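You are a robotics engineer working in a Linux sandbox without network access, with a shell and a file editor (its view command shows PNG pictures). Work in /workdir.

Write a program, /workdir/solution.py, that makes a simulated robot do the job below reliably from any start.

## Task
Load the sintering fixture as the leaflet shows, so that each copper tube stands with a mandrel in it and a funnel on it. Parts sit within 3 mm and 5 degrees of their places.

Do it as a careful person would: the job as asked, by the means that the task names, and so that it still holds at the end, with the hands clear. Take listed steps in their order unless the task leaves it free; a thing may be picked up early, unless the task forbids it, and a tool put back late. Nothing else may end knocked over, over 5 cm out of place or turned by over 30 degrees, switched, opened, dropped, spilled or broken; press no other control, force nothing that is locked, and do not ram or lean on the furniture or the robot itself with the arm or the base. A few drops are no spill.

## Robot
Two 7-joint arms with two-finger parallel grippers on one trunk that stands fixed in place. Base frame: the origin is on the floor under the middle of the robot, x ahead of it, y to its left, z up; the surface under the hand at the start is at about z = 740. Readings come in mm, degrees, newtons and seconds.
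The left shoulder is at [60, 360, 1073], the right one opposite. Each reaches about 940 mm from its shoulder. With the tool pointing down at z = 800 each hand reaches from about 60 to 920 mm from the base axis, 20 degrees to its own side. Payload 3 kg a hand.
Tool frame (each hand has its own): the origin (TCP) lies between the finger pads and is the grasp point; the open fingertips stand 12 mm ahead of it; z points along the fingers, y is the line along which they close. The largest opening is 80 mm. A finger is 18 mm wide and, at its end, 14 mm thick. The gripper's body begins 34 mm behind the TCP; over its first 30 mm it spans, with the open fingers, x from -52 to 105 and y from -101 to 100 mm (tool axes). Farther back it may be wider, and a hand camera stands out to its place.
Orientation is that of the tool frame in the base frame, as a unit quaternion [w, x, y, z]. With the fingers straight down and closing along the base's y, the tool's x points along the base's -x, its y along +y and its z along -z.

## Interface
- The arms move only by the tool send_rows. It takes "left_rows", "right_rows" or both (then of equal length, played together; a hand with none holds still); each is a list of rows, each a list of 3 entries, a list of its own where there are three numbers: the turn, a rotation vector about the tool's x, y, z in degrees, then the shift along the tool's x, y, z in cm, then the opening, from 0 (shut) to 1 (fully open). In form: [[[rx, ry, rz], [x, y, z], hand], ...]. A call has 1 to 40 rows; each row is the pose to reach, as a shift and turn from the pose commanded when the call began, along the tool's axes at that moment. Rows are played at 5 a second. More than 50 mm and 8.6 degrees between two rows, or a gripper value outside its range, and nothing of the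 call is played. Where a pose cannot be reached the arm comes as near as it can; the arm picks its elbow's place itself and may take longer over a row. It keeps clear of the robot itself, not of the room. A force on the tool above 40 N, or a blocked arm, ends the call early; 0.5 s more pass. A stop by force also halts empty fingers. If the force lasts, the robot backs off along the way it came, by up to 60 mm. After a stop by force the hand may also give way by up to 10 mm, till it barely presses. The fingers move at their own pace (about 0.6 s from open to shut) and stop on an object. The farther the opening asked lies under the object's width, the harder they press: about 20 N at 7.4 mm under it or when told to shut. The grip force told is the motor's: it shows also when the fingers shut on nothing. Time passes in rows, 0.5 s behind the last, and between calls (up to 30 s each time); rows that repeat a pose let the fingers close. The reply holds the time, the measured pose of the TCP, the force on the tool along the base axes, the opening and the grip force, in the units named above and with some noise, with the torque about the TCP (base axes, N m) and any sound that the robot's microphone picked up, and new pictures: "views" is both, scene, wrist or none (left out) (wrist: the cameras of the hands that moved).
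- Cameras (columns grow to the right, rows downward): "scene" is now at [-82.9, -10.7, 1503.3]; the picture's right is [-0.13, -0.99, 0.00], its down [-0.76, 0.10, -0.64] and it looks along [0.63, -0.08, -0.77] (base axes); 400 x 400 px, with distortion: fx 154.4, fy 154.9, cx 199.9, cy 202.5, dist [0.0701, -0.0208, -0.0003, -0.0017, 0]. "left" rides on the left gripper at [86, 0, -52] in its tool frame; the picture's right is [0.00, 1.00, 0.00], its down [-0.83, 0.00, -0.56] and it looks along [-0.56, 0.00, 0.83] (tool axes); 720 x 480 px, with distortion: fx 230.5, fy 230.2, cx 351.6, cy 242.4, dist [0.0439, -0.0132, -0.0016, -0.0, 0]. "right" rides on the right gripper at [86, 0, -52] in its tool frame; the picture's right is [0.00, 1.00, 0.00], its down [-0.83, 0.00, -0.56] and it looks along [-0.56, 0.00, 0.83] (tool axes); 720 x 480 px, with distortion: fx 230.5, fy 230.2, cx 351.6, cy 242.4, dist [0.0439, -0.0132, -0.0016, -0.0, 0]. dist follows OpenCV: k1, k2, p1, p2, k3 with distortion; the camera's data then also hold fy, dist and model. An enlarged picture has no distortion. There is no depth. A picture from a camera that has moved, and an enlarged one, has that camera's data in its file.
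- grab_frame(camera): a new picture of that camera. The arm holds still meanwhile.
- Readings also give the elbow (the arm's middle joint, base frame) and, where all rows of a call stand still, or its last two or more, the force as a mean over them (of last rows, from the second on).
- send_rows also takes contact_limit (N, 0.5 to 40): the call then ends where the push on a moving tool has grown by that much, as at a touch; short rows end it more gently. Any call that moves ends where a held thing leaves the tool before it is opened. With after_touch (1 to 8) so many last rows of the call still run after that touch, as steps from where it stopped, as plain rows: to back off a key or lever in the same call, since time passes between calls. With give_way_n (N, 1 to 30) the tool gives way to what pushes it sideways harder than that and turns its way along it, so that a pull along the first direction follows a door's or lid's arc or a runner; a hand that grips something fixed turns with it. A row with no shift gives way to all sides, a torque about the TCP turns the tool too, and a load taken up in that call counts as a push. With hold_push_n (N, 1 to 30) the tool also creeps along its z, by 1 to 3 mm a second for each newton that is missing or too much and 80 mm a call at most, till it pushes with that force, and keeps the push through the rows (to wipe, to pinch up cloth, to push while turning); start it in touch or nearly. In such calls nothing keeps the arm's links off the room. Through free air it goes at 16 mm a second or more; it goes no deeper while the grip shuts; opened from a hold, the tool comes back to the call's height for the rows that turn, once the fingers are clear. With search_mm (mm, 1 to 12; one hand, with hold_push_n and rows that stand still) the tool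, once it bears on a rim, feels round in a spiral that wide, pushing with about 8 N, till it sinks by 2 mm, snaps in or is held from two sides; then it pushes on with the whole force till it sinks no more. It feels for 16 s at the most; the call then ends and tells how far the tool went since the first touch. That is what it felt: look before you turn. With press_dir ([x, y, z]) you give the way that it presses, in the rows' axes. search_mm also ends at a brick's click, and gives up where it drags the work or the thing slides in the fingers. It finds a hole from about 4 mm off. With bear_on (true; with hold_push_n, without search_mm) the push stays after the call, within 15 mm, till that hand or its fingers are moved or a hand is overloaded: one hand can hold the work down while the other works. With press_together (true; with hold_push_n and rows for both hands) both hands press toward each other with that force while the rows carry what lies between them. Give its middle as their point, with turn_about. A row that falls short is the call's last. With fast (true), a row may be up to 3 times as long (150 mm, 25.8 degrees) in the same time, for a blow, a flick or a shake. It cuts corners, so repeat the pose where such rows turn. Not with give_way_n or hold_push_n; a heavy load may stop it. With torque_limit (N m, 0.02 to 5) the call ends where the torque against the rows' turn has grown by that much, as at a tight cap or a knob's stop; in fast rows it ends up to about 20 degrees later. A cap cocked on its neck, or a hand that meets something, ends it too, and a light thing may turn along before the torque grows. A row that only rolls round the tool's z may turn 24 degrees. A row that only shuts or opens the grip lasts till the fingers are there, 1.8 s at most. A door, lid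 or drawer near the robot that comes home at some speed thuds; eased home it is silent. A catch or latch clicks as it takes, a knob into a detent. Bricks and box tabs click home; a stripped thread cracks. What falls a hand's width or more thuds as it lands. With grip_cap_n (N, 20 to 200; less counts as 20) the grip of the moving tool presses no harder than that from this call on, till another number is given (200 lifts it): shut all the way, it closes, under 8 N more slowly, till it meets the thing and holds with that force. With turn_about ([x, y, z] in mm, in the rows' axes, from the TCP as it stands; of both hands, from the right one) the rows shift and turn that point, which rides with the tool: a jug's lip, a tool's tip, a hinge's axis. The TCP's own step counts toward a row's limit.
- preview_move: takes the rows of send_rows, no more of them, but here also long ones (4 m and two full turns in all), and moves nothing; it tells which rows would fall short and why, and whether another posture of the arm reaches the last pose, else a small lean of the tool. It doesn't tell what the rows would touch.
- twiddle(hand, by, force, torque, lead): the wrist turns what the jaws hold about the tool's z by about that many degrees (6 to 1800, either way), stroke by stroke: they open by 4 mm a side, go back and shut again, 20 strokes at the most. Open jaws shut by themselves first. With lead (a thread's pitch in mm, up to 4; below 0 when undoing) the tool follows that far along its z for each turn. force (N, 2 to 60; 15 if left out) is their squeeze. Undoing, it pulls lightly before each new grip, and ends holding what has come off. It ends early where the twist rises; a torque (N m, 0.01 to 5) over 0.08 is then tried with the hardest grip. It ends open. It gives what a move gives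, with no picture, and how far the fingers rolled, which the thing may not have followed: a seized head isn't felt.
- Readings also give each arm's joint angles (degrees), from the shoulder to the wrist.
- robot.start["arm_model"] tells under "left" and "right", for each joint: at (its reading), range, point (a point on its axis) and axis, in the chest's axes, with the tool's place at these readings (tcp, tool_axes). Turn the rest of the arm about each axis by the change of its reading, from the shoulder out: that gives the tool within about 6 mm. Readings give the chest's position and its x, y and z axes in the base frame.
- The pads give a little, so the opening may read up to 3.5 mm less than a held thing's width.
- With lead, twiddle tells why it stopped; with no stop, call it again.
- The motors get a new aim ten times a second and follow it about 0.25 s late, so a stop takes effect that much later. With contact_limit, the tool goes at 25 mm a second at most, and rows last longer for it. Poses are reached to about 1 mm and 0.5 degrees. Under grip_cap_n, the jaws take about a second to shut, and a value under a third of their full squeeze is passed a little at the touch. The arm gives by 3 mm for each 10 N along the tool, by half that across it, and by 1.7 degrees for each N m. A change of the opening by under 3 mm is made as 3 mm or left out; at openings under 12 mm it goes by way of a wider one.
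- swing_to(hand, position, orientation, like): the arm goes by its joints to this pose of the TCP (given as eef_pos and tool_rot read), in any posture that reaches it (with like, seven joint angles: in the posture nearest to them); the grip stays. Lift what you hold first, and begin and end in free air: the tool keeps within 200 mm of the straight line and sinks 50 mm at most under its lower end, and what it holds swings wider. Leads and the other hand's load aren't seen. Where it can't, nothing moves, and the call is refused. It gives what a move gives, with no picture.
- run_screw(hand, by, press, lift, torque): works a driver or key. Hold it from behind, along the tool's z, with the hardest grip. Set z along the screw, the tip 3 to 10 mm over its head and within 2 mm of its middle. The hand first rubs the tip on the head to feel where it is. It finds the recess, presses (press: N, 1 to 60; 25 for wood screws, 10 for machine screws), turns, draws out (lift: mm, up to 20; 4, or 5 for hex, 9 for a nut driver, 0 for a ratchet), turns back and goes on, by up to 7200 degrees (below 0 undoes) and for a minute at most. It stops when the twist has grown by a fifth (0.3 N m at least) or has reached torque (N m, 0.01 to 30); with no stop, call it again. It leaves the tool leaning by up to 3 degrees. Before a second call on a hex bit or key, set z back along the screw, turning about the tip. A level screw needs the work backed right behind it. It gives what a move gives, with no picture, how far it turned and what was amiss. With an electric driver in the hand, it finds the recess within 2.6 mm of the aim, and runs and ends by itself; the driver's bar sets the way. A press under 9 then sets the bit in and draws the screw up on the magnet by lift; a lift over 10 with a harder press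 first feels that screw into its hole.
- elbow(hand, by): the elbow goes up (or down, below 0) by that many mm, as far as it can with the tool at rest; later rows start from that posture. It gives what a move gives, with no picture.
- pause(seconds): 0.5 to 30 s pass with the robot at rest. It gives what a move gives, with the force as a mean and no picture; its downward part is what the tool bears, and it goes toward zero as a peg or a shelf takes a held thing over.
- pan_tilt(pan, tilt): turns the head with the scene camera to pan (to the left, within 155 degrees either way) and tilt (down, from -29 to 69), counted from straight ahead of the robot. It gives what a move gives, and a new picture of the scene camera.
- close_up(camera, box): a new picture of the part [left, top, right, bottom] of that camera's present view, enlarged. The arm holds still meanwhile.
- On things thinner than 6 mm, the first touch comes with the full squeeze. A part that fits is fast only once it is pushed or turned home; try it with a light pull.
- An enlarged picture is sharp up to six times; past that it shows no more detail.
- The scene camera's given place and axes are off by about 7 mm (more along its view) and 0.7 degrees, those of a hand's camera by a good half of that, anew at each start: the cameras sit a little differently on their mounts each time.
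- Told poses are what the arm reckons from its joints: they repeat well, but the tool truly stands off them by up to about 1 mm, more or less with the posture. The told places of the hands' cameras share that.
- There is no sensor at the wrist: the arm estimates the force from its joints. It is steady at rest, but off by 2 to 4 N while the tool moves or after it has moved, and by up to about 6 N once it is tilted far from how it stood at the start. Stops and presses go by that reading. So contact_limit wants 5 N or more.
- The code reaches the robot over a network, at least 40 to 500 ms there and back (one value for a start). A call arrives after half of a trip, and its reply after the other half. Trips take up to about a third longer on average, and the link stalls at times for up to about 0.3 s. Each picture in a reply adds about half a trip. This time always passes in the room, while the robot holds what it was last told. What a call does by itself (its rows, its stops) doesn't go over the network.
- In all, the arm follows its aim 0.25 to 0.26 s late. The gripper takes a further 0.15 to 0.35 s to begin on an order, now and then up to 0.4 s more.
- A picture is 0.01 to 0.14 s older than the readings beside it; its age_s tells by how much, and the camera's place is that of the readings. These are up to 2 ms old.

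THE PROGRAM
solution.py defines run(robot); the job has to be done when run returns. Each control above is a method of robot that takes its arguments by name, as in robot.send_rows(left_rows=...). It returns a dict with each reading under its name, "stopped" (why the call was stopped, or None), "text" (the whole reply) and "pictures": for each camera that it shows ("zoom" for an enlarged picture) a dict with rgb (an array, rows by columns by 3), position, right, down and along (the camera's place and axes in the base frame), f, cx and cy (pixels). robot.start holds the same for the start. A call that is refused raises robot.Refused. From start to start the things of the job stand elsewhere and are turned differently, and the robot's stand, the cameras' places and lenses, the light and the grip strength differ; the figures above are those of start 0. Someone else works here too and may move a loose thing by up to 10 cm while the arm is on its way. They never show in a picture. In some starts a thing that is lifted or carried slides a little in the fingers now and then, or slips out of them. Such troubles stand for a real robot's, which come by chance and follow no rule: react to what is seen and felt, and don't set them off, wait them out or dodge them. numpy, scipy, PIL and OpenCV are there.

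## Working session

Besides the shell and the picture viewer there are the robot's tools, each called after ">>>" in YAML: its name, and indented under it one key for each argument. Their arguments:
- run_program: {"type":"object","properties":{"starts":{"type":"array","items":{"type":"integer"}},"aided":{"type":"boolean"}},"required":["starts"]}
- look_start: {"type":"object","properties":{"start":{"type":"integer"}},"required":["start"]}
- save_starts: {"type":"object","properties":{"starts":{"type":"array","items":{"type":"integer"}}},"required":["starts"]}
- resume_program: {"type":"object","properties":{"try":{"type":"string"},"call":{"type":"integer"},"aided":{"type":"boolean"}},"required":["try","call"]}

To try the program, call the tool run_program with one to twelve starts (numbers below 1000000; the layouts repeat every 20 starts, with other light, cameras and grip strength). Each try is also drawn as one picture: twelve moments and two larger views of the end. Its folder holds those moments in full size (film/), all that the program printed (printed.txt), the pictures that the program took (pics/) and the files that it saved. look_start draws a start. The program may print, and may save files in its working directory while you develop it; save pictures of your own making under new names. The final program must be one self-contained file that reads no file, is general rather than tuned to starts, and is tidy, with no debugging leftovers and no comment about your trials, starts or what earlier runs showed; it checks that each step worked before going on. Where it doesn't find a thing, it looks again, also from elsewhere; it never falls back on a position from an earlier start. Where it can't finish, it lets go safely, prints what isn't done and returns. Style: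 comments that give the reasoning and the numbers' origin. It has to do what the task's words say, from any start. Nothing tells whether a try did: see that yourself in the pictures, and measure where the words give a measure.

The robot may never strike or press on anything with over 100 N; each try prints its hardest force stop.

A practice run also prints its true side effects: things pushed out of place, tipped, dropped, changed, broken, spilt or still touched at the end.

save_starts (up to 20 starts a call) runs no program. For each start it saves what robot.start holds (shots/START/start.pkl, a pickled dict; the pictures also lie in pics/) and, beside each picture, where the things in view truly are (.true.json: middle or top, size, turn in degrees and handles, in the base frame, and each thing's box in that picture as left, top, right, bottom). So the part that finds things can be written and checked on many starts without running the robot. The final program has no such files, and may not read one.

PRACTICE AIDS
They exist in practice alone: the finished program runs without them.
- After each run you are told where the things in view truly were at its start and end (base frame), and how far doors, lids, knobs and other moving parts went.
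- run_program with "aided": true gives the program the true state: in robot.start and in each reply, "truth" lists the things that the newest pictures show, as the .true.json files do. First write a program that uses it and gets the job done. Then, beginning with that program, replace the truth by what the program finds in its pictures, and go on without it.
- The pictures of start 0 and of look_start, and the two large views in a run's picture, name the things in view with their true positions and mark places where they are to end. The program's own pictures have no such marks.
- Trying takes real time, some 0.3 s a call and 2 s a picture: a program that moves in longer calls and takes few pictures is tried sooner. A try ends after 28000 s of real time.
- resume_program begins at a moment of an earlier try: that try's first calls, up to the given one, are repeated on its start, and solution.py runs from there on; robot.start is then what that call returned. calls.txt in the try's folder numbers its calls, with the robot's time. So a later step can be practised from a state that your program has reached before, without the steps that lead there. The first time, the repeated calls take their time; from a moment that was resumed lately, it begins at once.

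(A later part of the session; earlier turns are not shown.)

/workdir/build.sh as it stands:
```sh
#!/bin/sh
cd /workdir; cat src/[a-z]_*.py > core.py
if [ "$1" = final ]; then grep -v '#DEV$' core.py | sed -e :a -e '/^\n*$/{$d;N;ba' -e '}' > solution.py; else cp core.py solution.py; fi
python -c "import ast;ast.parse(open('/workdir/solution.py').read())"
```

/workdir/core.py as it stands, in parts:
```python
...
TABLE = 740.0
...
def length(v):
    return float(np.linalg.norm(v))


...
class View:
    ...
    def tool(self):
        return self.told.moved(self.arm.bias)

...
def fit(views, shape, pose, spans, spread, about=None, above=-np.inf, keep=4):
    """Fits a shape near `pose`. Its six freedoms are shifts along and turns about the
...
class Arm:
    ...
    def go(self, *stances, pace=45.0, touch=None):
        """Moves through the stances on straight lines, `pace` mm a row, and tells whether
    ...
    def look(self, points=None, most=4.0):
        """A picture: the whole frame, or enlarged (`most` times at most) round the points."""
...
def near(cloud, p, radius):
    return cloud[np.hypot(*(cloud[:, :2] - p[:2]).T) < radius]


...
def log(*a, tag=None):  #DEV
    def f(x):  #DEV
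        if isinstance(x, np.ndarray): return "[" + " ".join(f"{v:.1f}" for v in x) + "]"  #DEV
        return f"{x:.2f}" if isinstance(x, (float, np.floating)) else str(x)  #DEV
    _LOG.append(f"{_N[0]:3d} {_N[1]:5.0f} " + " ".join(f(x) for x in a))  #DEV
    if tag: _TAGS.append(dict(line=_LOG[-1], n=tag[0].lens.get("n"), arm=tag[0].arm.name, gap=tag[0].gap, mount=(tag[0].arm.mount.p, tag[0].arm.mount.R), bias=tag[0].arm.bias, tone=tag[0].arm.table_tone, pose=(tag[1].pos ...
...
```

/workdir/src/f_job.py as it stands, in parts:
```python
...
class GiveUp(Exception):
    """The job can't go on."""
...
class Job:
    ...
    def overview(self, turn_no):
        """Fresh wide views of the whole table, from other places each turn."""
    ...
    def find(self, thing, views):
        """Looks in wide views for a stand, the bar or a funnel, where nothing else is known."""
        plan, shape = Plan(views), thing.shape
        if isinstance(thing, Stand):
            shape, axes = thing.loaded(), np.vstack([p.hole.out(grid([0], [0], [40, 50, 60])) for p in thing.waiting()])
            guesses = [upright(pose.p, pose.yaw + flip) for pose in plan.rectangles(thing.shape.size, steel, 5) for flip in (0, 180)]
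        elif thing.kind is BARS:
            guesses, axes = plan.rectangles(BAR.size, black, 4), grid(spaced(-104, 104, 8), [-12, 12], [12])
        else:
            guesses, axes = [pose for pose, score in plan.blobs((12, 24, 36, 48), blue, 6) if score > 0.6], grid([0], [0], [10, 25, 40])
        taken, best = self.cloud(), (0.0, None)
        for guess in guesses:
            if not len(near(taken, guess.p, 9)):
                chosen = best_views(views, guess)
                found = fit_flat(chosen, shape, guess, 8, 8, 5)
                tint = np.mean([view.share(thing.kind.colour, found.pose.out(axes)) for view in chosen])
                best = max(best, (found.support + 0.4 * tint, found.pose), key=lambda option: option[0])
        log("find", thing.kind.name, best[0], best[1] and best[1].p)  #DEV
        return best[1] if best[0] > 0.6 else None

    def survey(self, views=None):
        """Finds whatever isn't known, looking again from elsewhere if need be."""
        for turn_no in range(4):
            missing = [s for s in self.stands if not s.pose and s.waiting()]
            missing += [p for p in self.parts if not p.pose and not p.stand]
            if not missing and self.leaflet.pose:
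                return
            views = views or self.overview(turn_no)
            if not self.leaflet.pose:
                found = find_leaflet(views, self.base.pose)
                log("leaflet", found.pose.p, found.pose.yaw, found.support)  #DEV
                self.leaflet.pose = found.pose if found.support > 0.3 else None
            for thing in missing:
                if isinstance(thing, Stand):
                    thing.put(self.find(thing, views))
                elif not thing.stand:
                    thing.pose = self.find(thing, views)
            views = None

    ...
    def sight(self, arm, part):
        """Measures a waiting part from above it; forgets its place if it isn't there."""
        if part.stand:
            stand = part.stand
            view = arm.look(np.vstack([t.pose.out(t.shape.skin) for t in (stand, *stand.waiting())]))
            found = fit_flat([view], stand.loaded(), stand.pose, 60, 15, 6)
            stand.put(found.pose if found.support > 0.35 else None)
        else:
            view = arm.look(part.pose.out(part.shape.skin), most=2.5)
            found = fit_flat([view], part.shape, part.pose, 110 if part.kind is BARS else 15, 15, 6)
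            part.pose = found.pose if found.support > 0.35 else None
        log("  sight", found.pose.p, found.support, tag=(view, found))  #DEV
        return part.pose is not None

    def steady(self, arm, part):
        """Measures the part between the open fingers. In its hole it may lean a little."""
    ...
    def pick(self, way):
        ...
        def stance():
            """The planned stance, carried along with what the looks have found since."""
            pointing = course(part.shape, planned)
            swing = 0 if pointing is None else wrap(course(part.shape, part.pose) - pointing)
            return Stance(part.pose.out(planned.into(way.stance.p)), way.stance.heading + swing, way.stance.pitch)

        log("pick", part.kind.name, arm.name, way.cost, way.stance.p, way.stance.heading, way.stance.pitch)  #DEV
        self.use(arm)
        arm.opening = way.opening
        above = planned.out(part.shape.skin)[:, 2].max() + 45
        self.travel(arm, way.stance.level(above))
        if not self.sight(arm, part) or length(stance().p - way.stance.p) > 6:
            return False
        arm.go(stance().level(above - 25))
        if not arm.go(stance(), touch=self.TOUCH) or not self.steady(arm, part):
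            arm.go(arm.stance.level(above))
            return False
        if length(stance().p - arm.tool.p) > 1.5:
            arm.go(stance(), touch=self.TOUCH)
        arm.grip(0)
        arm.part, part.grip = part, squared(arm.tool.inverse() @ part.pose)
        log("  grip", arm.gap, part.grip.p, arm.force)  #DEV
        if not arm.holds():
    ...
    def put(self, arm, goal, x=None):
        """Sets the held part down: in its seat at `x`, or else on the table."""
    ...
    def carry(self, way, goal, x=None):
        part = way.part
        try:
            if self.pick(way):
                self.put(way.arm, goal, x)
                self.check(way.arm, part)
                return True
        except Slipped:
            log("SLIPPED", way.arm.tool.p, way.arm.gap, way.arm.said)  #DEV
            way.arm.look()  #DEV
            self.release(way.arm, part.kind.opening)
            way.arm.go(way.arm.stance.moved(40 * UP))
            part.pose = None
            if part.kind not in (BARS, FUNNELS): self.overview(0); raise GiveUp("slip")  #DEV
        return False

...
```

View /workdir/runs/010_start0/film.png

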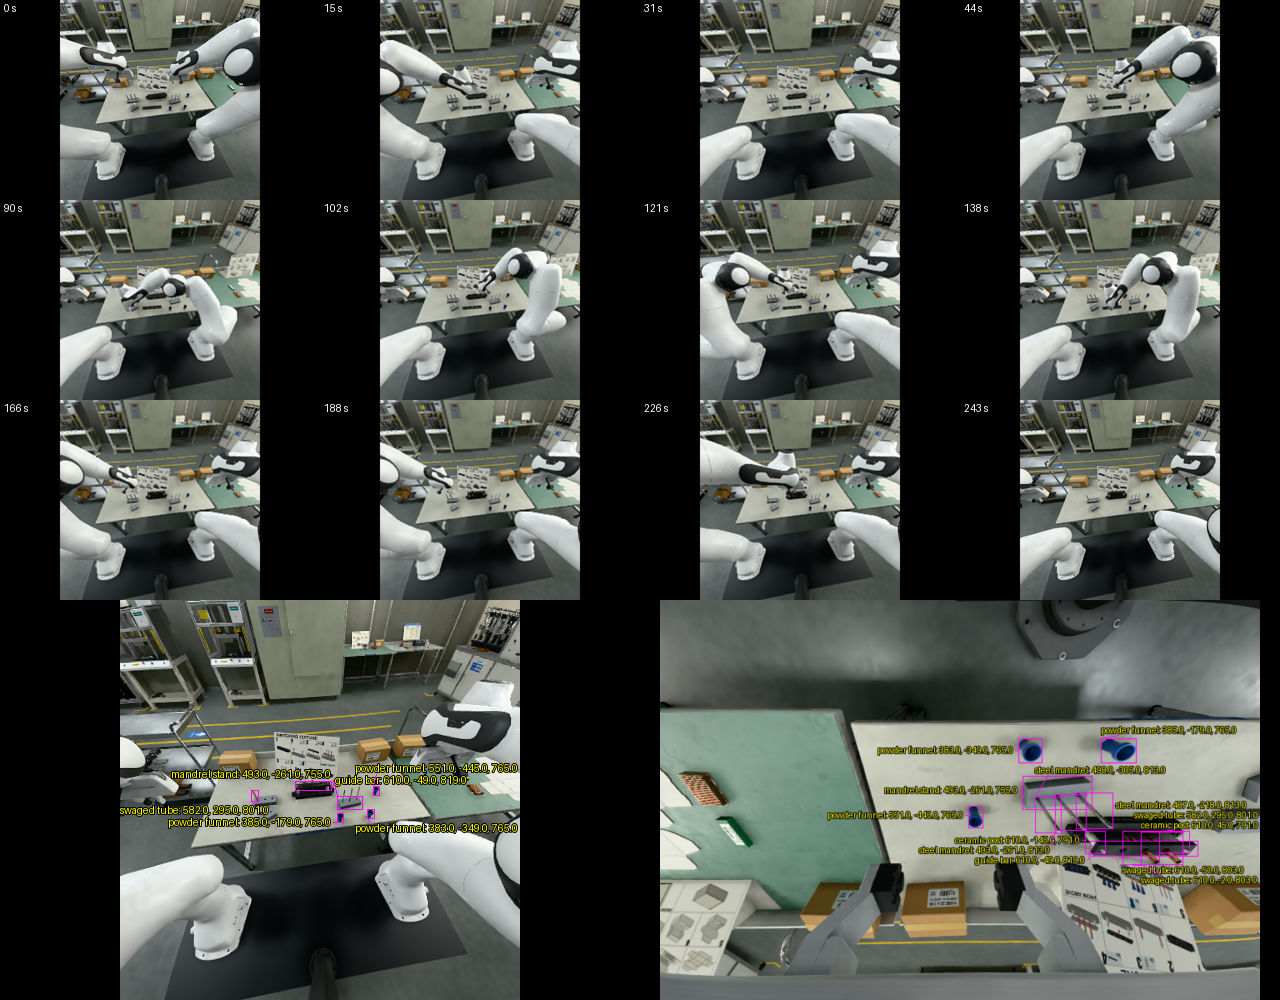

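```bash
cd /workdir && python - <<'EOF'
s=open('src/f_job.py').read()
s=s.replace("if not len(near(taken, guess.p, 9)):","if not len(near(taken, guess.p, 15)):")
s=s.replace('''            stand.put(found.pose if found.support > 0.35 else None)
''','''            stand.put(found.pose if found.support > 0.35 else None)
            log("  stand", found.pose.p, found.support, tag=(view, found))  #DEV
            if stand.pose:
                found = fit([view], part.shape, part.pose, (0,) * 6, (0.7, 0.7, 0.5, 1, 1, 0), above=TABLE + stand.shape.height)
                if found.support < 0.3:
                    part.stand = part.pose = None
''')
s=s.replace('''        part = way.part
        try:''','''        part, stand, origin = way.part, way.part.stand, way.part.pose
        try:''')
s=s.replace('''            log("SLIPPED", way.arm.tool.p, way.arm.gap, way.arm.said)  #DEV''','''            log("SLIPPED", way.arm.tool.p, way.arm.tool.p - way.stance.p, way.arm.gap, [l for l in way.arm.said.split("\\n") if "sound" in l or "heard" in l or "thud" in l])  #DEV''')
s=s.replace('''            part.pose = None
            if part.kind not in (BARS, FUNNELS): self.overview(0); raise GiveUp("slip")  #DEV
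''','''            way.arm.look()  #DEV
            if length((way.arm.tool.p - way.stance.p)[:2]) < 15:
                part.stand, part.pose = stand, origin
            else:
                part.pose = None
''')
s=s.replace('''                elif not thing.stand:
''','''                elif thing.kind not in (BARS, FUNNELS): raise GiveUp("lost")  #DEV
                elif not thing.stand:
''')
s=s.replace('''        if not arm.go(stance(), touch=self.TOUCH) or not self.steady(arm, part):''','''        if not any(arm.go(stance(), touch=self.TOUCH) for _ in range(2)) or not self.steady(arm, part):''')
open('src/f_job.py','w').write(s)
EOF
sh build.sh
```

```text
(no output)
```

>>> run_program:
  starts: [0,1,2,3,4,5,6,7,8,9,12,15]

```text
start 0: the program ran to its end; ended at 474 s after 249 calls; force stops 0; side effects: none; picture: runs/011_start0/film.png
truly, at the start (base frame, mm): ceramic post middle [459.0, 247.0, 792.0], turned -61.0 degrees; ceramic post middle [481.0, 209.0, 792.0], turned -61.0 degrees; guide bar middle [446.0, 21.0, 746.0], turned -93.0 degrees; swaged tube middle [581.0, 294.0, 801.0], turned -90.0 degrees; swaged tube middle [582.0, 250.0, 801.0], turned -90.0 degrees; swaged tube middle [582.0, 206.0, 801.0], turned -90.0 degrees; steel mandrel middle [487.0, -218.0, 813.0], turned -83.0 degrees; steel mandrel middle [493.0, -261.0, 813.0], turned -83.0 degrees; steel mandrel middle [498.0, -305.0, 813.0], turned -83.0 degrees; powder funnel middle [385.0, -179.0, 765.0], turned 0.0 degrees; powder funnel middle [551.0, -445.0, 765.0], turned 131.0 degrees; powder funnel middle [383.0, -349.0, 765.0], turned 141.0 degrees; mandrel stand middle [493.0, -261.0, 755.0], turned -83.0 degrees; tube stand middle [582.0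, 250.0, 755.0], turned -90.0 degrees; post stand middle [470.0, 228.0, 755.0], turned -61.0 degrees; sintering leaflet middle [817.0, -32.0, 873.0], turned -108.0 degrees
truly, at the end (base frame, mm): ceramic post middle [610.0, -145.0, 791.0], turned -121.0 degrees; ceramic post middle [610.0, 45.0, 791.0], turned -76.0 degrees; guide bar middle [610.0, -50.0, 819.0], turned -90.0 degrees; swaged tube middle [610.0, -98.0, 803.0], turned -120.0 degrees; swaged tube middle [610.0, -50.0, 803.0], turned -90.0 degrees; swaged tube middle [610.0, -2.0, 803.0], turned -90.0 degrees; steel mandrel middle [611.0, -98.0, 824.0], turned -68.0 degrees; steel mandrel middle [612.0, -50.0, 824.0], turned -82.0 degrees; steel mandrel middle [611.0, -2.0, 823.0], turned -82.0 degrees; powder funnel middle [611.0, -2.0, 850.0], turned 15.0 degrees; powder funnel middle [611.0, -50.0, 850.0], turned -170.0 degrees; powder funnel middle [611.0, -97.0, 850.0], turned -159.0 degrees; mandrel stand middle [493.0, -261.0, 755.0], turned -83.0 degrees; post stand middle [470.0, 228.0, 755.0], turned -61.0 degrees
The fixture is loaded.

start 1: the program ran to its end; ended at 440 s after 234 calls; force stops 0; side effects: none; picture: runs/011_start1/film.png
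truly, at the start (base frame, mm): ceramic post middle [535.0, 264.0, 792.0], turned -100.0 degrees; ceramic post middle [528.0, 221.0, 792.0], turned -100.0 degrees; guide bar middle [550.0, -40.0, 746.0], turned -142.0 degrees; swaged tube middle [746.0, 355.0, 801.0], turned -107.0 degrees; swaged tube middle [733.0, 313.0, 801.0], turned -107.0 degrees; swaged tube middle [721.0, 271.0, 801.0], turned -107.0 degrees; steel mandrel middle [791.0, -180.0, 813.0], turned -89.0 degrees; steel mandrel middle [791.0, -224.0, 813.0], turned -89.0 degrees; steel mandrel middle [792.0, -268.0, 813.0], turned -89.0 degrees; powder funnel middle [512.0, -199.0, 765.0], turned 125.0 degrees; powder funnel middle [773.0, -379.0, 765.0], turned -161.0 degrees; powder funnel middle [582.0, -190.0, 765.0], turned -128.0 degrees; post stand middle [532.0, 243.0, 755.0], turned -100.0 degrees; mandrel stand middle [791.0, -224.0, 755.0], turned -89.0 degrees; tube stand middle [733.0, 313.0, 755.0], turned -107.0 degrees
truly, at the end (base frame, mm): ceramic post middle [710.0, 145.0, 791.0], turned -101.0 degrees; ceramic post middle [710.0, -45.0, 791.0], turned -130.0 degrees; guide bar middle [710.0, 50.0, 819.0], turned -90.0 degrees; swaged tube middle [710.0, 1.0, 803.0], turned -165.0 degrees; swaged tube middle [710.0, 50.0, 803.0], turned -151.0 degrees; swaged tube middle [710.0, 98.0, 803.0], turned -122.0 degrees; steel mandrel middle [710.0, 0.0, 824.0], turned -73.0 degrees; steel mandrel middle [710.0, 49.0, 823.0], turned -104.0 degrees; steel mandrel middle [709.0, 97.0, 824.0], turned -90.0 degrees; powder funnel middle [709.0, 0.0, 850.0], turned 122.0 degrees; powder funnel middle [710.0, 97.0, 850.0], turned -102.0 degrees; powder funnel middle [710.0, 50.0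, 850.0], turned -137.0 degrees
The fixture is loaded.

start 2: the program ran to its end; ended at 355 s after 196 calls; force stops 0; side effects: none; picture: runs/011_start2/film.png
truly, at the start (base frame, mm): ceramic post middle [521.0, 178.0, 792.0], turned -84.0 degrees; ceramic post middle [525.0, 134.0, 792.0], turned -84.0 degrees; guide bar middle [530.0, -261.0, 746.0], turned 94.0 degrees; swaged tube middle [693.0, 117.0, 801.0], turned -78.0 degrees; swaged tube middle [702.0, 74.0, 801.0], turned -78.0 degrees; swaged tube middle [711.0, 32.0, 801.0], turned -78.0 degrees; steel mandrel middle [638.0, -401.0, 813.0], turned -93.0 degrees; steel mandrel middle [636.0, -444.0, 813.0], turned -93.0 degrees; steel mandrel middle [634.0, -488.0, 813.0], turned -93.0 degrees; powder funnel middle [466.0, 18.0, 765.0], turned -68.0 degrees; powder funnel middle [718.0, -442.0, 765.0], turned 136.0 degrees; powder funnel middle [436.0, -288.0, 765.0], turned -34.0 degrees; tube stand middle [702.0, 75.0, 755.0], turned -78.0 degrees; post stand middle [523.0, 156.0, 755.0], turned -84.0 degrees; graphite carton middle [985.0, 350.0, 795.0], turned -93.0 degrees; mandrel stand middle [636.0, -444.0, 755.0], turned -93.0 degrees
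truly, at the end (base frame, mm): ceramic post middle [660.0, -245.0, 791.0], turned -130.0 degrees; ceramic post middle [660.0, -55.0, 791.0], turned -97.0 degrees; guide bar middle [660.0, -150.0, 819.0], turned 90.0 degrees; swaged tube middle [660.0, -102.0, 803.0], turned -93.0 degrees; swaged tube middle [660.0, -150.0, 803.0], turned -91.0 degrees; swaged tube middle [660.0, -198.0, 803.0], turned -122.0 degrees; steel mandrel middle [638.0, -401.0, 813.0], turned -93.0 degrees; steel mandrel middle [636.0, -444.0, 813.0], turned -93.0 degrees; steel mandrel middle [634.0, -488.0, 813.0], turned -93.0 degrees; powder funnel middle [466.0, 18.0, 765.0], turned -68.0 degrees; powder funnel middle [718.0, -442.0, 765.0], turned 136.0 degrees; powder funnel middle [436.0, -288.0, 765.0], turned -34.0 degrees; mandrel stand middle [636.0, -444.0, 755.0], turned -93.0 degrees
Not finished: not every mandrel could be found and seated.

start 3: the program ran to its end; ended at 243 s after 138 calls; force stops 0; side effects: none; picture: runs/011_start3/film.png
truly, at the start (base frame, mm): ceramic post middle [505.0, 152.0, 792.0], turned -99.0 degrees; ceramic post middle [498.0, 109.0, 792.0], turned -99.0 degrees; guide bar middle [757.0, 1.0, 746.0], turned 90.0 degrees; swaged tube middle [722.0, 271.0, 801.0], turned -120.0 degrees; swaged tube middle [700.0, 233.0, 801.0], turned -120.0 degrees; swaged tube middle [678.0, 195.0, 801.0], turned -120.0 degrees; steel mandrel middle [568.0, -207.0, 813.0], turned -97.0 degrees; steel mandrel middle [563.0, -251.0, 813.0], turned -97.0 degrees; steel mandrel middle [558.0, -295.0, 813.0], turned -97.0 degrees; powder funnel middle [608.0, 53.0, 765.0], turned 38.0 degrees; powder funnel middle [560.0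, -49.0, 765.0], turned -138.0 degrees; powder funnel middle [618.0, -404.0, 765.0], turned -4.0 degrees; post stand middle [502.0, 131.0, 755.0], turned -99.0 degrees; tube stand middle [700.0, 233.0, 755.0], turned -120.0 degrees; mandrel stand middle [563.0, -251.0, 755.0], turned -97.0 degrees
truly, at the end (base frame, mm): ceramic post middle [505.0, 152.0, 792.0], turned -99.0 degrees; ceramic post middle [498.0, 109.0, 792.0], turned -99.0 degrees; guide bar middle [757.0, 1.0, 746.0], turned 90.0 degrees; swaged tube middle [722.0, 271.0, 801.0], turned -120.0 degrees; swaged tube middle [700.0, 233.0, 801.0], turned -120.0 degrees; swaged tube middle [678.0, 195.0, 801.0], turned -120.0 degrees; steel mandrel middle [568.0, -207.0, 813.0], turned -97.0 degrees; steel mandrel middle [563.0, -251.0, 813.0], turned -97.0 degrees; steel mandrel middle [558.0, -295.0, 813.0], turned -97.0 degrees; powder funnel middle [608.0, 53.0, 765.0], turned 38.0 degrees; powder funnel middle [560.0, -49.0, 765.0], turned -138.0 degrees; powder funnel middle [618.0, -404.0, 765.0], turned -4.0 degrees; mandrel stand middle [563.0, -251.0, 755.0], turned -97.0 degrees
Traceback (most recent call last):
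  File "solution.py", line 1363, in run
    try: _run(rec)  #DEV
         ~~~~^^^^^
  File "solution.py", line 1336, in run
    job.work()
    ~~~~~~~~^^
  File "solution.py", line 1328, in work
    self.clear_the_way()
    ~~~~~~~~~~~~~~~~~~^^
  File "solution.py", line 1302, in clear_the_way
    if now.cost + 1 > later.cost or self.carry(now, spot):
                                    ~~~~~~~~~~^^^^^^^^^^^
  File "solution.py", line 1268, in carry
    part, stand, origin = way.part, way.part.stand, way.part.pose
                                    ^^^^^^^^^^^^^^
AttributeError: 'NoneType' object has no attribute 'stand'

start 4: the program did not end by itself; ended at 64 s after 40 calls; force stops 0; side effects: none; picture: runs/011_start4/film.png
truly, at the start (base frame, mm): ceramic post middle [503.0, 283.0, 792.0], turned -119.0 degrees; ceramic post middle [482.0, 245.0, 792.0], turned -119.0 degrees; guide bar middle [455.0, 0.0, 746.0], turned 89.0 degrees; swaged tube middle [688.0, 290.0, 801.0], turned -111.0 degrees; swaged tube middle [672.0, 249.0, 801.0], turned -111.0 degrees; swaged tube middle [656.0, 207.0, 801.0], turned -111.0 degrees; steel mandrel middle [662.0, -237.0, 813.0], turned -69.0 degrees; steel mandrel middle [678.0, -278.0, 813.0], turned -69.0 degrees; steel mandrel middle [694.0, -319.0, 813.0], turned -69.0 degrees; powder funnel middle [527.0, 35.0, 765.0], turned -83.0 degrees; powder funnel middle [748.0, -152.0, 765.0], turned -112.0 degrees; powder funnel middle [556.0, -309.0, 765.0], turned 60.0 degrees; post stand middle [493.0, 264.0, 755.0], turned -119.0 degrees; mandrel stand middle [678.0, -278.0, 755.0], turned -69.0 degrees; tube stand middle [672.0, 249.0, 755.0], turned -111.0 degrees
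truly, at the end (base frame, mm): ceramic post middle [503.0, 283.0, 792.0], turned -119.0 degrees; ceramic post middle [482.0, 245.0, 792.0], turned -119.0 degrees; guide bar middle [455.0, 0.0, 746.0], turned 89.0 degrees; swaged tube middle [688.0, 290.0, 801.0], turned -111.0 degrees; swaged tube middle [672.0, 249.0, 801.0], turned -111.0 degrees; swaged tube middle [656.0, 207.0, 801.0], turned -111.0 degrees; steel mandrel middle [662.0, -237.0, 813.0], turned -69.0 degrees; steel mandrel middle [678.0, -278.0, 813.0], turned -69.0 degrees; steel mandrel middle [694.0, -319.0, 813.0], turned -69.0 degrees; powder funnel middle [527.0, 35.0, 765.0], turned -83.0 degrees; powder funnel middle [748.0, -152.0, 765.0], turned -112.0 degrees; powder funnel middle [556.0, -309.0, 765.0], turned 60.0 degrees; mandrel stand middle [678.0, -278.0, 755.0], turned -69.0 degrees; post stand middle [493.0, 264.0, 755.0], turned -119.0 degrees

start 5: the program ran to its end; ended at 530 s after 243 calls; force stops 0; side effects: none; picture: runs/011_start5/film.png
truly, at the start (base frame, mm): ceramic post middle [528.0, 102.0, 792.0], turned -91.0 degrees; ceramic post middle [527.0, 58.0, 792.0], turned -91.0 degrees; guide bar middle [559.0, -152.0, 746.0], turned -126.0 degrees; swaged tube middle [724.0, 247.0, 801.0], turned -119.0 degrees; swaged tube middle [703.0, 209.0, 801.0], turned -119.0 degrees; swaged tube middle [681.0, 170.0, 801.0], turned -119.0 degrees; steel mandrel middle [617.0, -289.0, 813.0], turned -90.0 degrees; steel mandrel middle [616.0, -333.0, 813.0], turned -90.0 degrees; steel mandrel middle [616.0, -377.0, 813.0], turned -90.0 degrees; powder funnel middle [538.0, -8.0, 765.0], turned -122.0 degrees; powder funnel middle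 [535.0, -389.0, 765.0], turned 92.0 degrees; powder funnel middle [768.0, -407.0, 765.0], turned 23.0 degrees; post stand middle [527.0, 80.0, 755.0], turned -91.0 degrees; mandrel stand middle [616.0, -333.0, 755.0], turned -90.0 degrees; tube stand middle [703.0, 209.0, 755.0], turned -119.0 degrees
truly, at the end (base frame, mm): ceramic post middle [710.0, -5.0, 791.0], turned -121.0 degrees; ceramic post middle [710.0, -195.0, 791.0], turned -123.0 degrees; guide bar middle [710.0, -100.0, 819.0], turned -90.0 degrees; swaged tube middle [710.0, -52.0, 803.0], turned -135.0 degrees; swaged tube middle [710.0, -100.0, 803.0], turned -166.0 degrees; swaged tube middle [710.0, -148.0, 803.0], turned -165.0 degrees; steel mandrel middle [710.0, -147.0, 823.0], turned -91.0 degrees; steel mandrel middle [711.0, -100.0, 824.0], turned -121.0 degrees; steel mandrel middle [710.0, -52.0, 823.0], turned -61.0 degrees; powder funnel middle [711.0, -148.0, 850.0], turned -137.0 degrees; powder funnel middle [711.0, -100.0, 850.0], turned 152.0 degrees; powder funnel middle [711.0, -53.0, 850.0], turned 83.0 degrees
The fixture is loaded.

start 6: the program did not end by itself; ended at 72 s after 40 calls; force stops 0; side effects: none; picture: runs/011_start6/film.png
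truly, at the start (base frame, mm): ceramic post middle [463.0, 169.0, 792.0], turned -86.0 degrees; ceramic post middle [466.0, 125.0, 792.0], turned -86.0 degrees; guide bar middle [498.0, -24.0, 746.0], turned 36.0 degrees; swaged tube middle [728.0, 242.0, 801.0], turned -86.0 degrees; swaged tube middle [731.0, 198.0, 801.0], turned -86.0 degrees; swaged tube middle [734.0, 155.0, 801.0], turned -86.0 degrees; steel mandrel middle [703.0, -318.0, 813.0], turned -64.0 degrees; steel mandrel middle [722.0, -357.0, 813.0], turned -64.0 degrees; steel mandrel middle [742.0, -397.0, 813.0], turned -64.0 degrees; powder funnel middle [738.0, 40.0, 765.0], turned 111.0 degrees; powder funnel middle [507.0, -149.0, 765.0], turned -18.0 degrees; powder funnel middle [627.0, -315.0, 765.0], turned -177.0 degrees; post stand middle [465.0, 147.0, 755.0], turned -86.0 degrees; tube stand middle [731.0, 198.0, 755.0], turned -86.0 degrees; mandrel stand middle [722.0, -357.0, 755.0], turned -64.0 degrees; sintering leaflet middle [925.0, 52.0, 873.0], turned -77.0 degrees
truly, at the end (base frame, mm): ceramic post middle [463.0, 169.0, 792.0], turned -86.0 degrees; ceramic post middle [466.0, 125.0, 792.0], turned -86.0 degrees; guide bar middle [498.0, -24.0, 746.0], turned 36.0 degrees; swaged tube middle [728.0, 242.0, 801.0], turned -86.0 degrees; swaged tube middle [731.0, 198.0, 801.0], turned -86.0 degrees; swaged tube middle [734.0, 155.0, 801.0], turned -86.0 degrees; steel mandrel middle [703.0, -318.0, 813.0], turned -64.0 degrees; steel mandrel middle [722.0, -357.0, 813.0], turned -64.0 degrees; steel mandrel middle [742.0, -397.0, 813.0], turned -64.0 degrees; powder funnel middle [738.0, 40.0, 765.0], turned 111.0 degrees; powder funnel middle [507.0, -149.0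, 765.0], turned -18.0 degrees; powder funnel middle [627.0, -315.0, 765.0], turned -177.0 degrees; mandrel stand middle [722.0, -357.0, 755.0], turned -64.0 degrees

start 7: the program ran to its end; ended at 487 s after 231 calls; force stops 0; side effects: none; picture: runs/011_start7/film.png
truly, at the start (base frame, mm): ceramic post middle [579.0, 334.0, 792.0], turned -74.0 degrees; ceramic post middle [591.0, 292.0, 792.0], turned -74.0 degrees; guide bar middle [576.0, 43.0, 746.0], turned -124.0 degrees; swaged tube middle [711.0, 355.0, 801.0], turned -78.0 degrees; swaged tube middle [720.0, 312.0, 801.0], turned -78.0 degrees; swaged tube middle [729.0, 269.0, 801.0], turned -78.0 degrees; steel mandrel middle [681.0, -141.0, 813.0], turned -78.0 degrees; steel mandrel middle [690.0, -184.0, 813.0], turned -78.0 degrees; steel mandrel middle [699.0, -227.0, 813.0], turned -78.0 degrees; powder funnel middle [495.0, -167.0, 765.0], turned -157.0 degrees; powder funnel middle [702.0, -397.0, 765.0], turned 129.0 degrees; powder funnel middle [836.0, -250.0, 765.0], turned 55.0 degrees; mandrel stand middle [690.0, -184.0, 755.0], turned -78.0 degrees
truly, at the end (base frame, mm): ceramic post middle [710.0, -45.0, 791.0], turned -75.0 degrees; ceramic post middle [710.0, 145.0, 791.0], turned -89.0 degrees; guide bar middle [710.0, 50.0, 819.0], turned -90.0 degrees; swaged tube middle [710.0, 50.0, 803.0], turned -91.0 degrees; swaged tube middle [710.0, 97.0, 803.0], turned -63.0 degrees; swaged tube middle [710.0, 2.0, 803.0], turned -64.0 degrees; steel mandrel middle [711.0, 96.0, 824.0], turned -47.0 degrees; steel mandrel middle [711.0, 2.0, 823.0], turned -65.0 degrees; steel mandrel middle [711.0, 49.0, 824.0], turned -94.0 degrees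; powder funnel middle [710.0, 1.0, 850.0], turned -157.0 degrees; powder funnel middle [711.0, 96.0, 850.0], turned -172.0 degrees; powder funnel middle [711.0, 49.0, 850.0], turned 100.0 degrees
The fixture is loaded.

start 8: the program ran to its end; ended at 448 s after 228 calls; force stops 0; side effects: none; picture: runs/011_start8/film.png
truly, at the start (base frame, mm): ceramic post middle [539.0, 167.0, 792.0], turned -60.0 degrees; ceramic post middle [561.0, 129.0, 792.0], turned -60.0 degrees; guide bar middle [430.0, -112.0, 746.0], turned 97.0 degrees; swaged tube middle [680.0, 205.0, 801.0], turned -77.0 degrees; swaged tube middle [690.0, 162.0, 801.0], turned -77.0 degrees; swaged tube middle [699.0, 120.0, 801.0], turned -77.0 degrees; steel mandrel middle [597.0, -298.0, 813.0], turned -61.0 degrees; steel mandrel middle [618.0, -337.0, 813.0], turned -61.0 degrees; steel mandrel middle [639.0, -376.0, 813.0], turned -61.0 degrees; powder funnel middle [735.0, -152.0, 765.0], turned 136.0 degrees; powder funnel middle [497.0, 2.0, 765.0], turned -74.0 degrees; powder funnel middle [431.0, -501.0, 765.0], turned 81.0 degrees; tube stand middle [690.0, 162.0, 755.0], turned -77.0 degrees; post stand middle [550.0, 148.0, 755.0], turned -60.0 degrees; mandrel stand middle [618.0, -337.0, 755.0], turned -61.0 degrees; graphite carton middle [935.0, 400.0, 795.0], turned -93.0 degrees
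truly, at the end (base frame, mm): ceramic post middle [610.0, -195.0, 791.0], turned -119.0 degrees; ceramic post middle [610.0, -5.0, 791.0], turned -61.0 degrees; guide bar middle [610.0, -100.0, 819.0], turned 90.0 degrees; swaged tube middle [610.0, -101.0, 803.0], turned -77.0 degrees; swaged tube middle [610.0, -52.0, 803.0], turned -92.0 degrees; swaged tube middle [610.0, -149.0, 803.0], turned -90.0 degrees; steel mandrel middle [611.0, -148.0, 824.0], turned -45.0 degrees; steel mandrel middle [611.0, -100.0, 823.0], turned -32.0 degrees; steel mandrel middle [611.0, -52.0, 823.0], turned -17.0 degrees; powder funnel middle [611.0, -53.0, 850.0], turned -119.0 degrees; powder funnel middle [611.0, -149.0, 850.0], turned -59.0 degrees; powder funnel middle [611.0, -101.0, 850.0], turned 156.0 degrees
The fixture is loaded.

start 9: the program ran to its end; ended at 242 s after 124 calls; force stops 0; side effects: none; picture: runs/011_start9/film.png
truly, at the start (base frame, mm): ceramic post middle [578.0, 262.0, 792.0], turned -98.0 degrees; ceramic post middle [572.0, 218.0, 792.0], turned -98.0 degrees; guide bar middle [595.0, 44.0, 746.0], turned -78.0 degrees; swaged tube middle [732.0, 186.0, 801.0], turned -64.0 degrees; swaged tube middle [751.0, 147.0, 801.0], turned -64.0 degrees; swaged tube middle [771.0, 107.0, 801.0], turned -64.0 degrees; steel mandrel middle [617.0, -175.0, 813.0], turned -74.0 degrees; steel mandrel middle [629.0, -218.0, 813.0], turned -74.0 degrees; steel mandrel middle [642.0, -260.0, 813.0], turned -74.0 degrees; powder funnel middle [768.0, -6.0, 765.0], turned 129.0 degrees; powder funnel middle [717.0, -236.0, 765.0], turned -151.0 degrees; powder funnel middle [522.0, -352.0, 765.0], turned 157.0 degrees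; post stand middle [575.0, 240.0, 755.0], turned -98.0 degrees; mandrel stand middle [629.0, -218.0, 755.0], turned -74.0 degrees; tube stand middle [751.0, 147.0, 755.0], turned -64.0 degrees
truly, at the end (base frame, mm): ceramic post middle [710.0, 45.0, 791.0], turned -67.0 degrees; ceramic post middle [710.0, -145.0, 791.0], turned 21.0 degrees; guide bar middle [710.0, -50.0, 819.0], turned -90.0 degrees; swaged tube middle [732.0, 186.0, 801.0], turned -64.0 degrees; swaged tube middle [751.0, 147.0, 801.0], turned -64.0 degrees; swaged tube middle [771.0, 107.0, 801.0], turned -64.0 degrees; steel mandrel middle [617.0, -175.0, 813.0], turned -74.0 degrees; steel mandrel middle [629.0, -218.0, 813.0], turned -74.0 degrees; steel mandrel middle [642.0, -260.0, 813.0], turned -74.0 degrees; powder funnel middle [470.0, 0.0, 765.0], turned 144.0 degrees; powder funnel middle [717.0, -236.0, 765.0], turned -151.0 degrees; powder funnel middle [522.0, -352.0, 765.0], turned 157.0 degrees
Not finished: not every tube could be found and seated.

start 12: the program ran to its end; ended at 318 s after 171 calls; force stops 0; side effects: sin mandrel2 is still touched; picture: runs/011_start12/film.png
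truly, at the start (base frame, mm): ceramic post middle [541.0, 282.0, 792.0], turned -54.0 degrees; ceramic post middle [567.0, 247.0, 792.0], turned -54.0 degrees; guide bar middle [549.0, -220.0, 746.0], turned 89.0 degrees; swaged tube middle [756.0, 304.0, 801.0], turned -87.0 degrees; swaged tube middle [758.0, 260.0, 801.0], turned -87.0 degrees; swaged tube middle [760.0, 216.0, 801.0], turned -87.0 degrees; steel mandrel middle [647.0, -181.0, 813.0], turned -87.0 degrees; steel mandrel middle [649.0, -224.0, 813.0], turned -87.0 degrees; steel mandrel middle [651.0, -268.0, 813.0], turned -87.0 degrees; powder funnel middle [728.0, -317.0, 765.0], turned 48.0 degrees; powder funnel middle [844.0, -335.0, 765.0], turned 80.0 degrees; powder funnel middle [635.0, -349.0, 765.0], turned -120.0 degrees; post stand middle [554.0, 264.0, 755.0], turned -54.0 degrees; mandrel stand middle [649.0, -224.0, 755.0], turned -87.0 degrees; tube stand middle [758.0, 260.0, 755.0], turned -87.0 degrees; sintering leaflet middle [926.0, -12.0, 873.0], turned -91.0 degrees
truly, at the end (base frame, mm): ceramic post middle [710.0, -95.0, 791.0], turned -83.0 degrees; ceramic post middle [710.0, 95.0, 791.0], turned -54.0 degrees; guide bar middle [710.0, 0.0, 819.0], turned 90.0 degrees; swaged tube middle [710.0, -48.0, 803.0], turned -89.0 degrees; swaged tube middle [710.0, 48.0, 803.0], turned -88.0 degrees; swaged tube middle [710.0, 0.0, 803.0], turned -75.0 degrees; steel mandrel middle [647.0, -181.0, 813.0], turned -87.0 degrees; steel mandrel middle [649.0, -224.0, 813.0], turned -87.0 degrees; steel mandrel middle [327.0, -499.0, 1037.0], turned -129.0 degrees; powder funnel middle [728.0, -317.0, 765.0], turned 48.0 degrees; powder funnel middle [844.0, -335.0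, 765.0], turned 80.0 degrees; powder funnel middle [635.0, -349.0, 765.0], turned -120.0 degrees
Not finished: a mandrel wouldn't go into its place.

start 15: the program ran to its end; ended at 409 s after 215 calls; force stops 0; side effects: sin mandrel1 is still touched; picture: runs/011_start15/film.png
truly, at the start (base frame, mm): ceramic post middle [584.0, 253.0, 792.0], turned -98.0 degrees; ceramic post middle [578.0, 209.0, 792.0], turned -98.0 degrees; guide bar middle [626.0, -30.0, 746.0], turned 53.0 degrees; swaged tube middle [761.0, 227.0, 801.0], turned -98.0 degrees; swaged tube middle [755.0, 183.0, 801.0], turned -98.0 degrees; swaged tube middle [748.0, 139.0, 801.0], turned -98.0 degrees; steel mandrel middle [748.0, -259.0, 813.0], turned -88.0 degrees; steel mandrel middle [749.0, -303.0, 813.0], turned -88.0 degrees; steel mandrel middle [751.0, -347.0, 813.0], turned -88.0 degrees; powder funnel middle [876.0, -338.0, 765.0], turned 68.0 degrees; powder funnel middle [660.0, -177.0, 765.0], turned -139.0 degrees; powder funnel middle [556.0, -330.0, 765.0], turned -61.0 degrees; post stand middle [581.0, 231.0, 755.0], turned -98.0 degrees; mandrel stand middle [749.0, -303.0, 755.0], turned -88.0 degrees; tube stand middle [755.0, 183.0, 755.0], turned -98.0 degrees
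truly, at the end (base frame, mm): ceramic post middle [689.0, 49.0, 758.0], turned 121.0 degrees; ceramic post middle [760.0, -144.0, 791.0], turned -119.0 degrees; guide bar middle [753.0, -49.0, 804.0], turned 95.0 degrees; swaged tube middle [757.0, -96.0, 803.0], turned -105.0 degrees; swaged tube middle [752.0, -44.0, 822.0], turned 62.0 degrees; swaged tube middle [749.0, 7.0, 821.0], turned -63.0 degrees; steel mandrel middle [748.0, -259.0, 813.0], turned -88.0 degrees; steel mandrel middle [329.0, -498.0, 1036.0], turned -130.0 degrees; steel mandrel middle [830.0, -4.0, 744.0], turned -179.0 degrees; powder funnel middle [876.0, -338.0, 765.0], turned 68.0 degrees; powder funnel middle [660.0, -177.0, 765.0], turned -139.0 degrees; powder funnel middle [556.0, -330.0, 765.0], turned -61.0 degrees
Not finished: a mandrel wouldn't go into its place.
```

```bash
cd /workdir; wc -l src/*.py; for s in 4 6; do ls runs/011_start$s; cat runs/011_start$s/printed.txt; tail -2 runs/011_start$s/calls.txt; done; echo 2; tail -42 runs/011_start2/log.txt | cut -c1-200; echo 3; cat runs/011_start3/log.txt | cut -c1-200
```

```text
  227 src/a_geometry.py
  275 src/b_vision.py
  121 src/c_survey.py
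  138 src/d_arm.py
  171 src/e_plan.py
  409 src/f_job.py
   24 src/z_dev.py
 1365 total
calls.txt
film
film.png
pics
printed.txt
solution.py
39 63.5 s send_rows
40 63.9 s grab_frame
calls.txt
film
film.png
pics
printed.txt
solution.py
39 70.8 s send_rows
40 71.2 s grab_frame
2
117   198   check [0.3 0.3 -0.9] 0.95 0.80
117   198 pick tube left 2.22 [693.5 118.0 843.4] -15.00 12.00
120   209   stand [702.9 75.1 740.3] 0.82
120   209   sight [694.1 118.0 745.4] 0.88
123   213   steady [1.6 -0.4 -0.1] 0.49 0.74
125   216   grip 12.00 [19.5 0.0 94.1] [0.5 0.9 0.6]
127   218   hand  [1.1 0.5 -0.3] 0.72 [1.1 0.5 -0.3] 0.73
127   218  put 48.00 1.97 -30.14 12.56
129   222   hand  [0.2 -0.1 0.1] 0.71 [0.0 -0.1 0.5] 0.73
129   222   seat [-0.3 0.4 0.4] 0.45
131   230   down -0.02 [0.7 -0.3 -0.0] [0.7 1.3 0.3]
134   233   check [0.2 -0.1 -0.0] 0.17 0.84
134   233 pick mandrel right 1.31 [633.7 -488.7 865.7] -45.00 0.00
137   246   stand [636.8 -444.1 740.6] 0.74
137   246   sight [634.7 -488.3 746.5] 0.77
141   253 pick mandrel right 1.31 [634.7 -488.1 866.6] -45.00 0.00
143   258   stand [636.7 -444.3 740.7] 0.73
143   258   sight [634.6 -488.4 746.6] 0.74
147   265 pick mandrel right 1.31 [634.6 -488.2 866.7] -45.00 0.00
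149   270   stand [636.7 -444.2 740.7] 0.74
149   270   sight [634.6 -488.4 746.6] 0.75
153   277 pick mandrel right 1.31 [634.6 -488.2 866.7] -45.00 0.00
155   281   stand [636.7 -444.3 740.7] 0.75
155   281   sight [634.7 -488.4 746.6] 0.76
159   288 pick mandrel right 1.31 [634.7 -488.2 866.7] -45.00 0.00
161   292   stand [636.8 -444.2 740.7] 0.74
161   292   sight [634.7 -488.4 746.6] 0.76
165   298 pick mandrel right 1.31 [634.7 -488.2 866.7] -45.00 0.00
167   302   stand [636.8 -444.3 740.7] 0.74
167   302   sight [634.7 -488.5 746.6] 0.76
171   309 pick mandrel right 1.31 [634.7 -488.2 866.7] -45.00 0.00
173   314   stand [636.8 -444.2 740.7] 0.73
173   314   sight [634.7 -488.4 746.6] 0.74
177   320 pick mandrel right 1.31 [634.7 -488.2 866.7] -45.00 0.00
179   324   stand [636.7 -444.2 740.7] 0.74
179   324   sight [634.7 -488.4 746.6] 0.76
183   330 pick mandrel right 1.31 [634.6 -488.2 866.7] -45.00 0.00
185   334   stand [636.7 -444.2 740.7] 0.73
185   334   sight [634.6 -488.4 746.6] 0.75
189   341 pick mandrel right 1.31 [634.6 -488.1 866.7] -45.00 0.00
191   345   stand [636.7 -444.3 740.8] 0.74
191   345   sight [634.7 -488.4 746.6] 0.76
3
  4     3 base [667.7 -53.2 740.0] 0.73 [1.42, 1.42, 1.13, 1.13, 1.02]
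 40    58 cal left [1.0 -4.6 -3.4] [-0.2 -0.9 -0.0] [661.1 -49.9 740.0] 89.90
 40    58 cal right [3.0 0.0 1.3] [0.2 0.9 -0.2] [661.1 -49.9 740.0] 89.90
 40    58 leaflet [811.0 185.5 740.0] -85.68 0.36
 40    58 find tube 0.90 [701.4 233.6 739.4]
 40    58 find mandrel 1.05 [563.3 -251.5 739.6]
 40    58 find post 0.96 [502.6 131.6 740.0]
 40    58 find guide bar 1.20 [758.3 1.2 739.4]
 40    58 find funnel 0.83 [620.0 -406.2 739.8]
 40    58 find funnel 0.76 [561.0 -48.6 740.2]
 40    58 find funnel 0.00 None
 54   110 find funnel 0.00 None
 68   132 find funnel 0.00 None
 82   154 find funnel 0.00 None
 96   176 find funnel 0.00 None
110   198 find funnel 0.00 None
124   221 find funnel 0.00 None
138   242 find funnel 0.00 None
138   242 early guide bar inf inf [370.0 -80.0 740.0]
```

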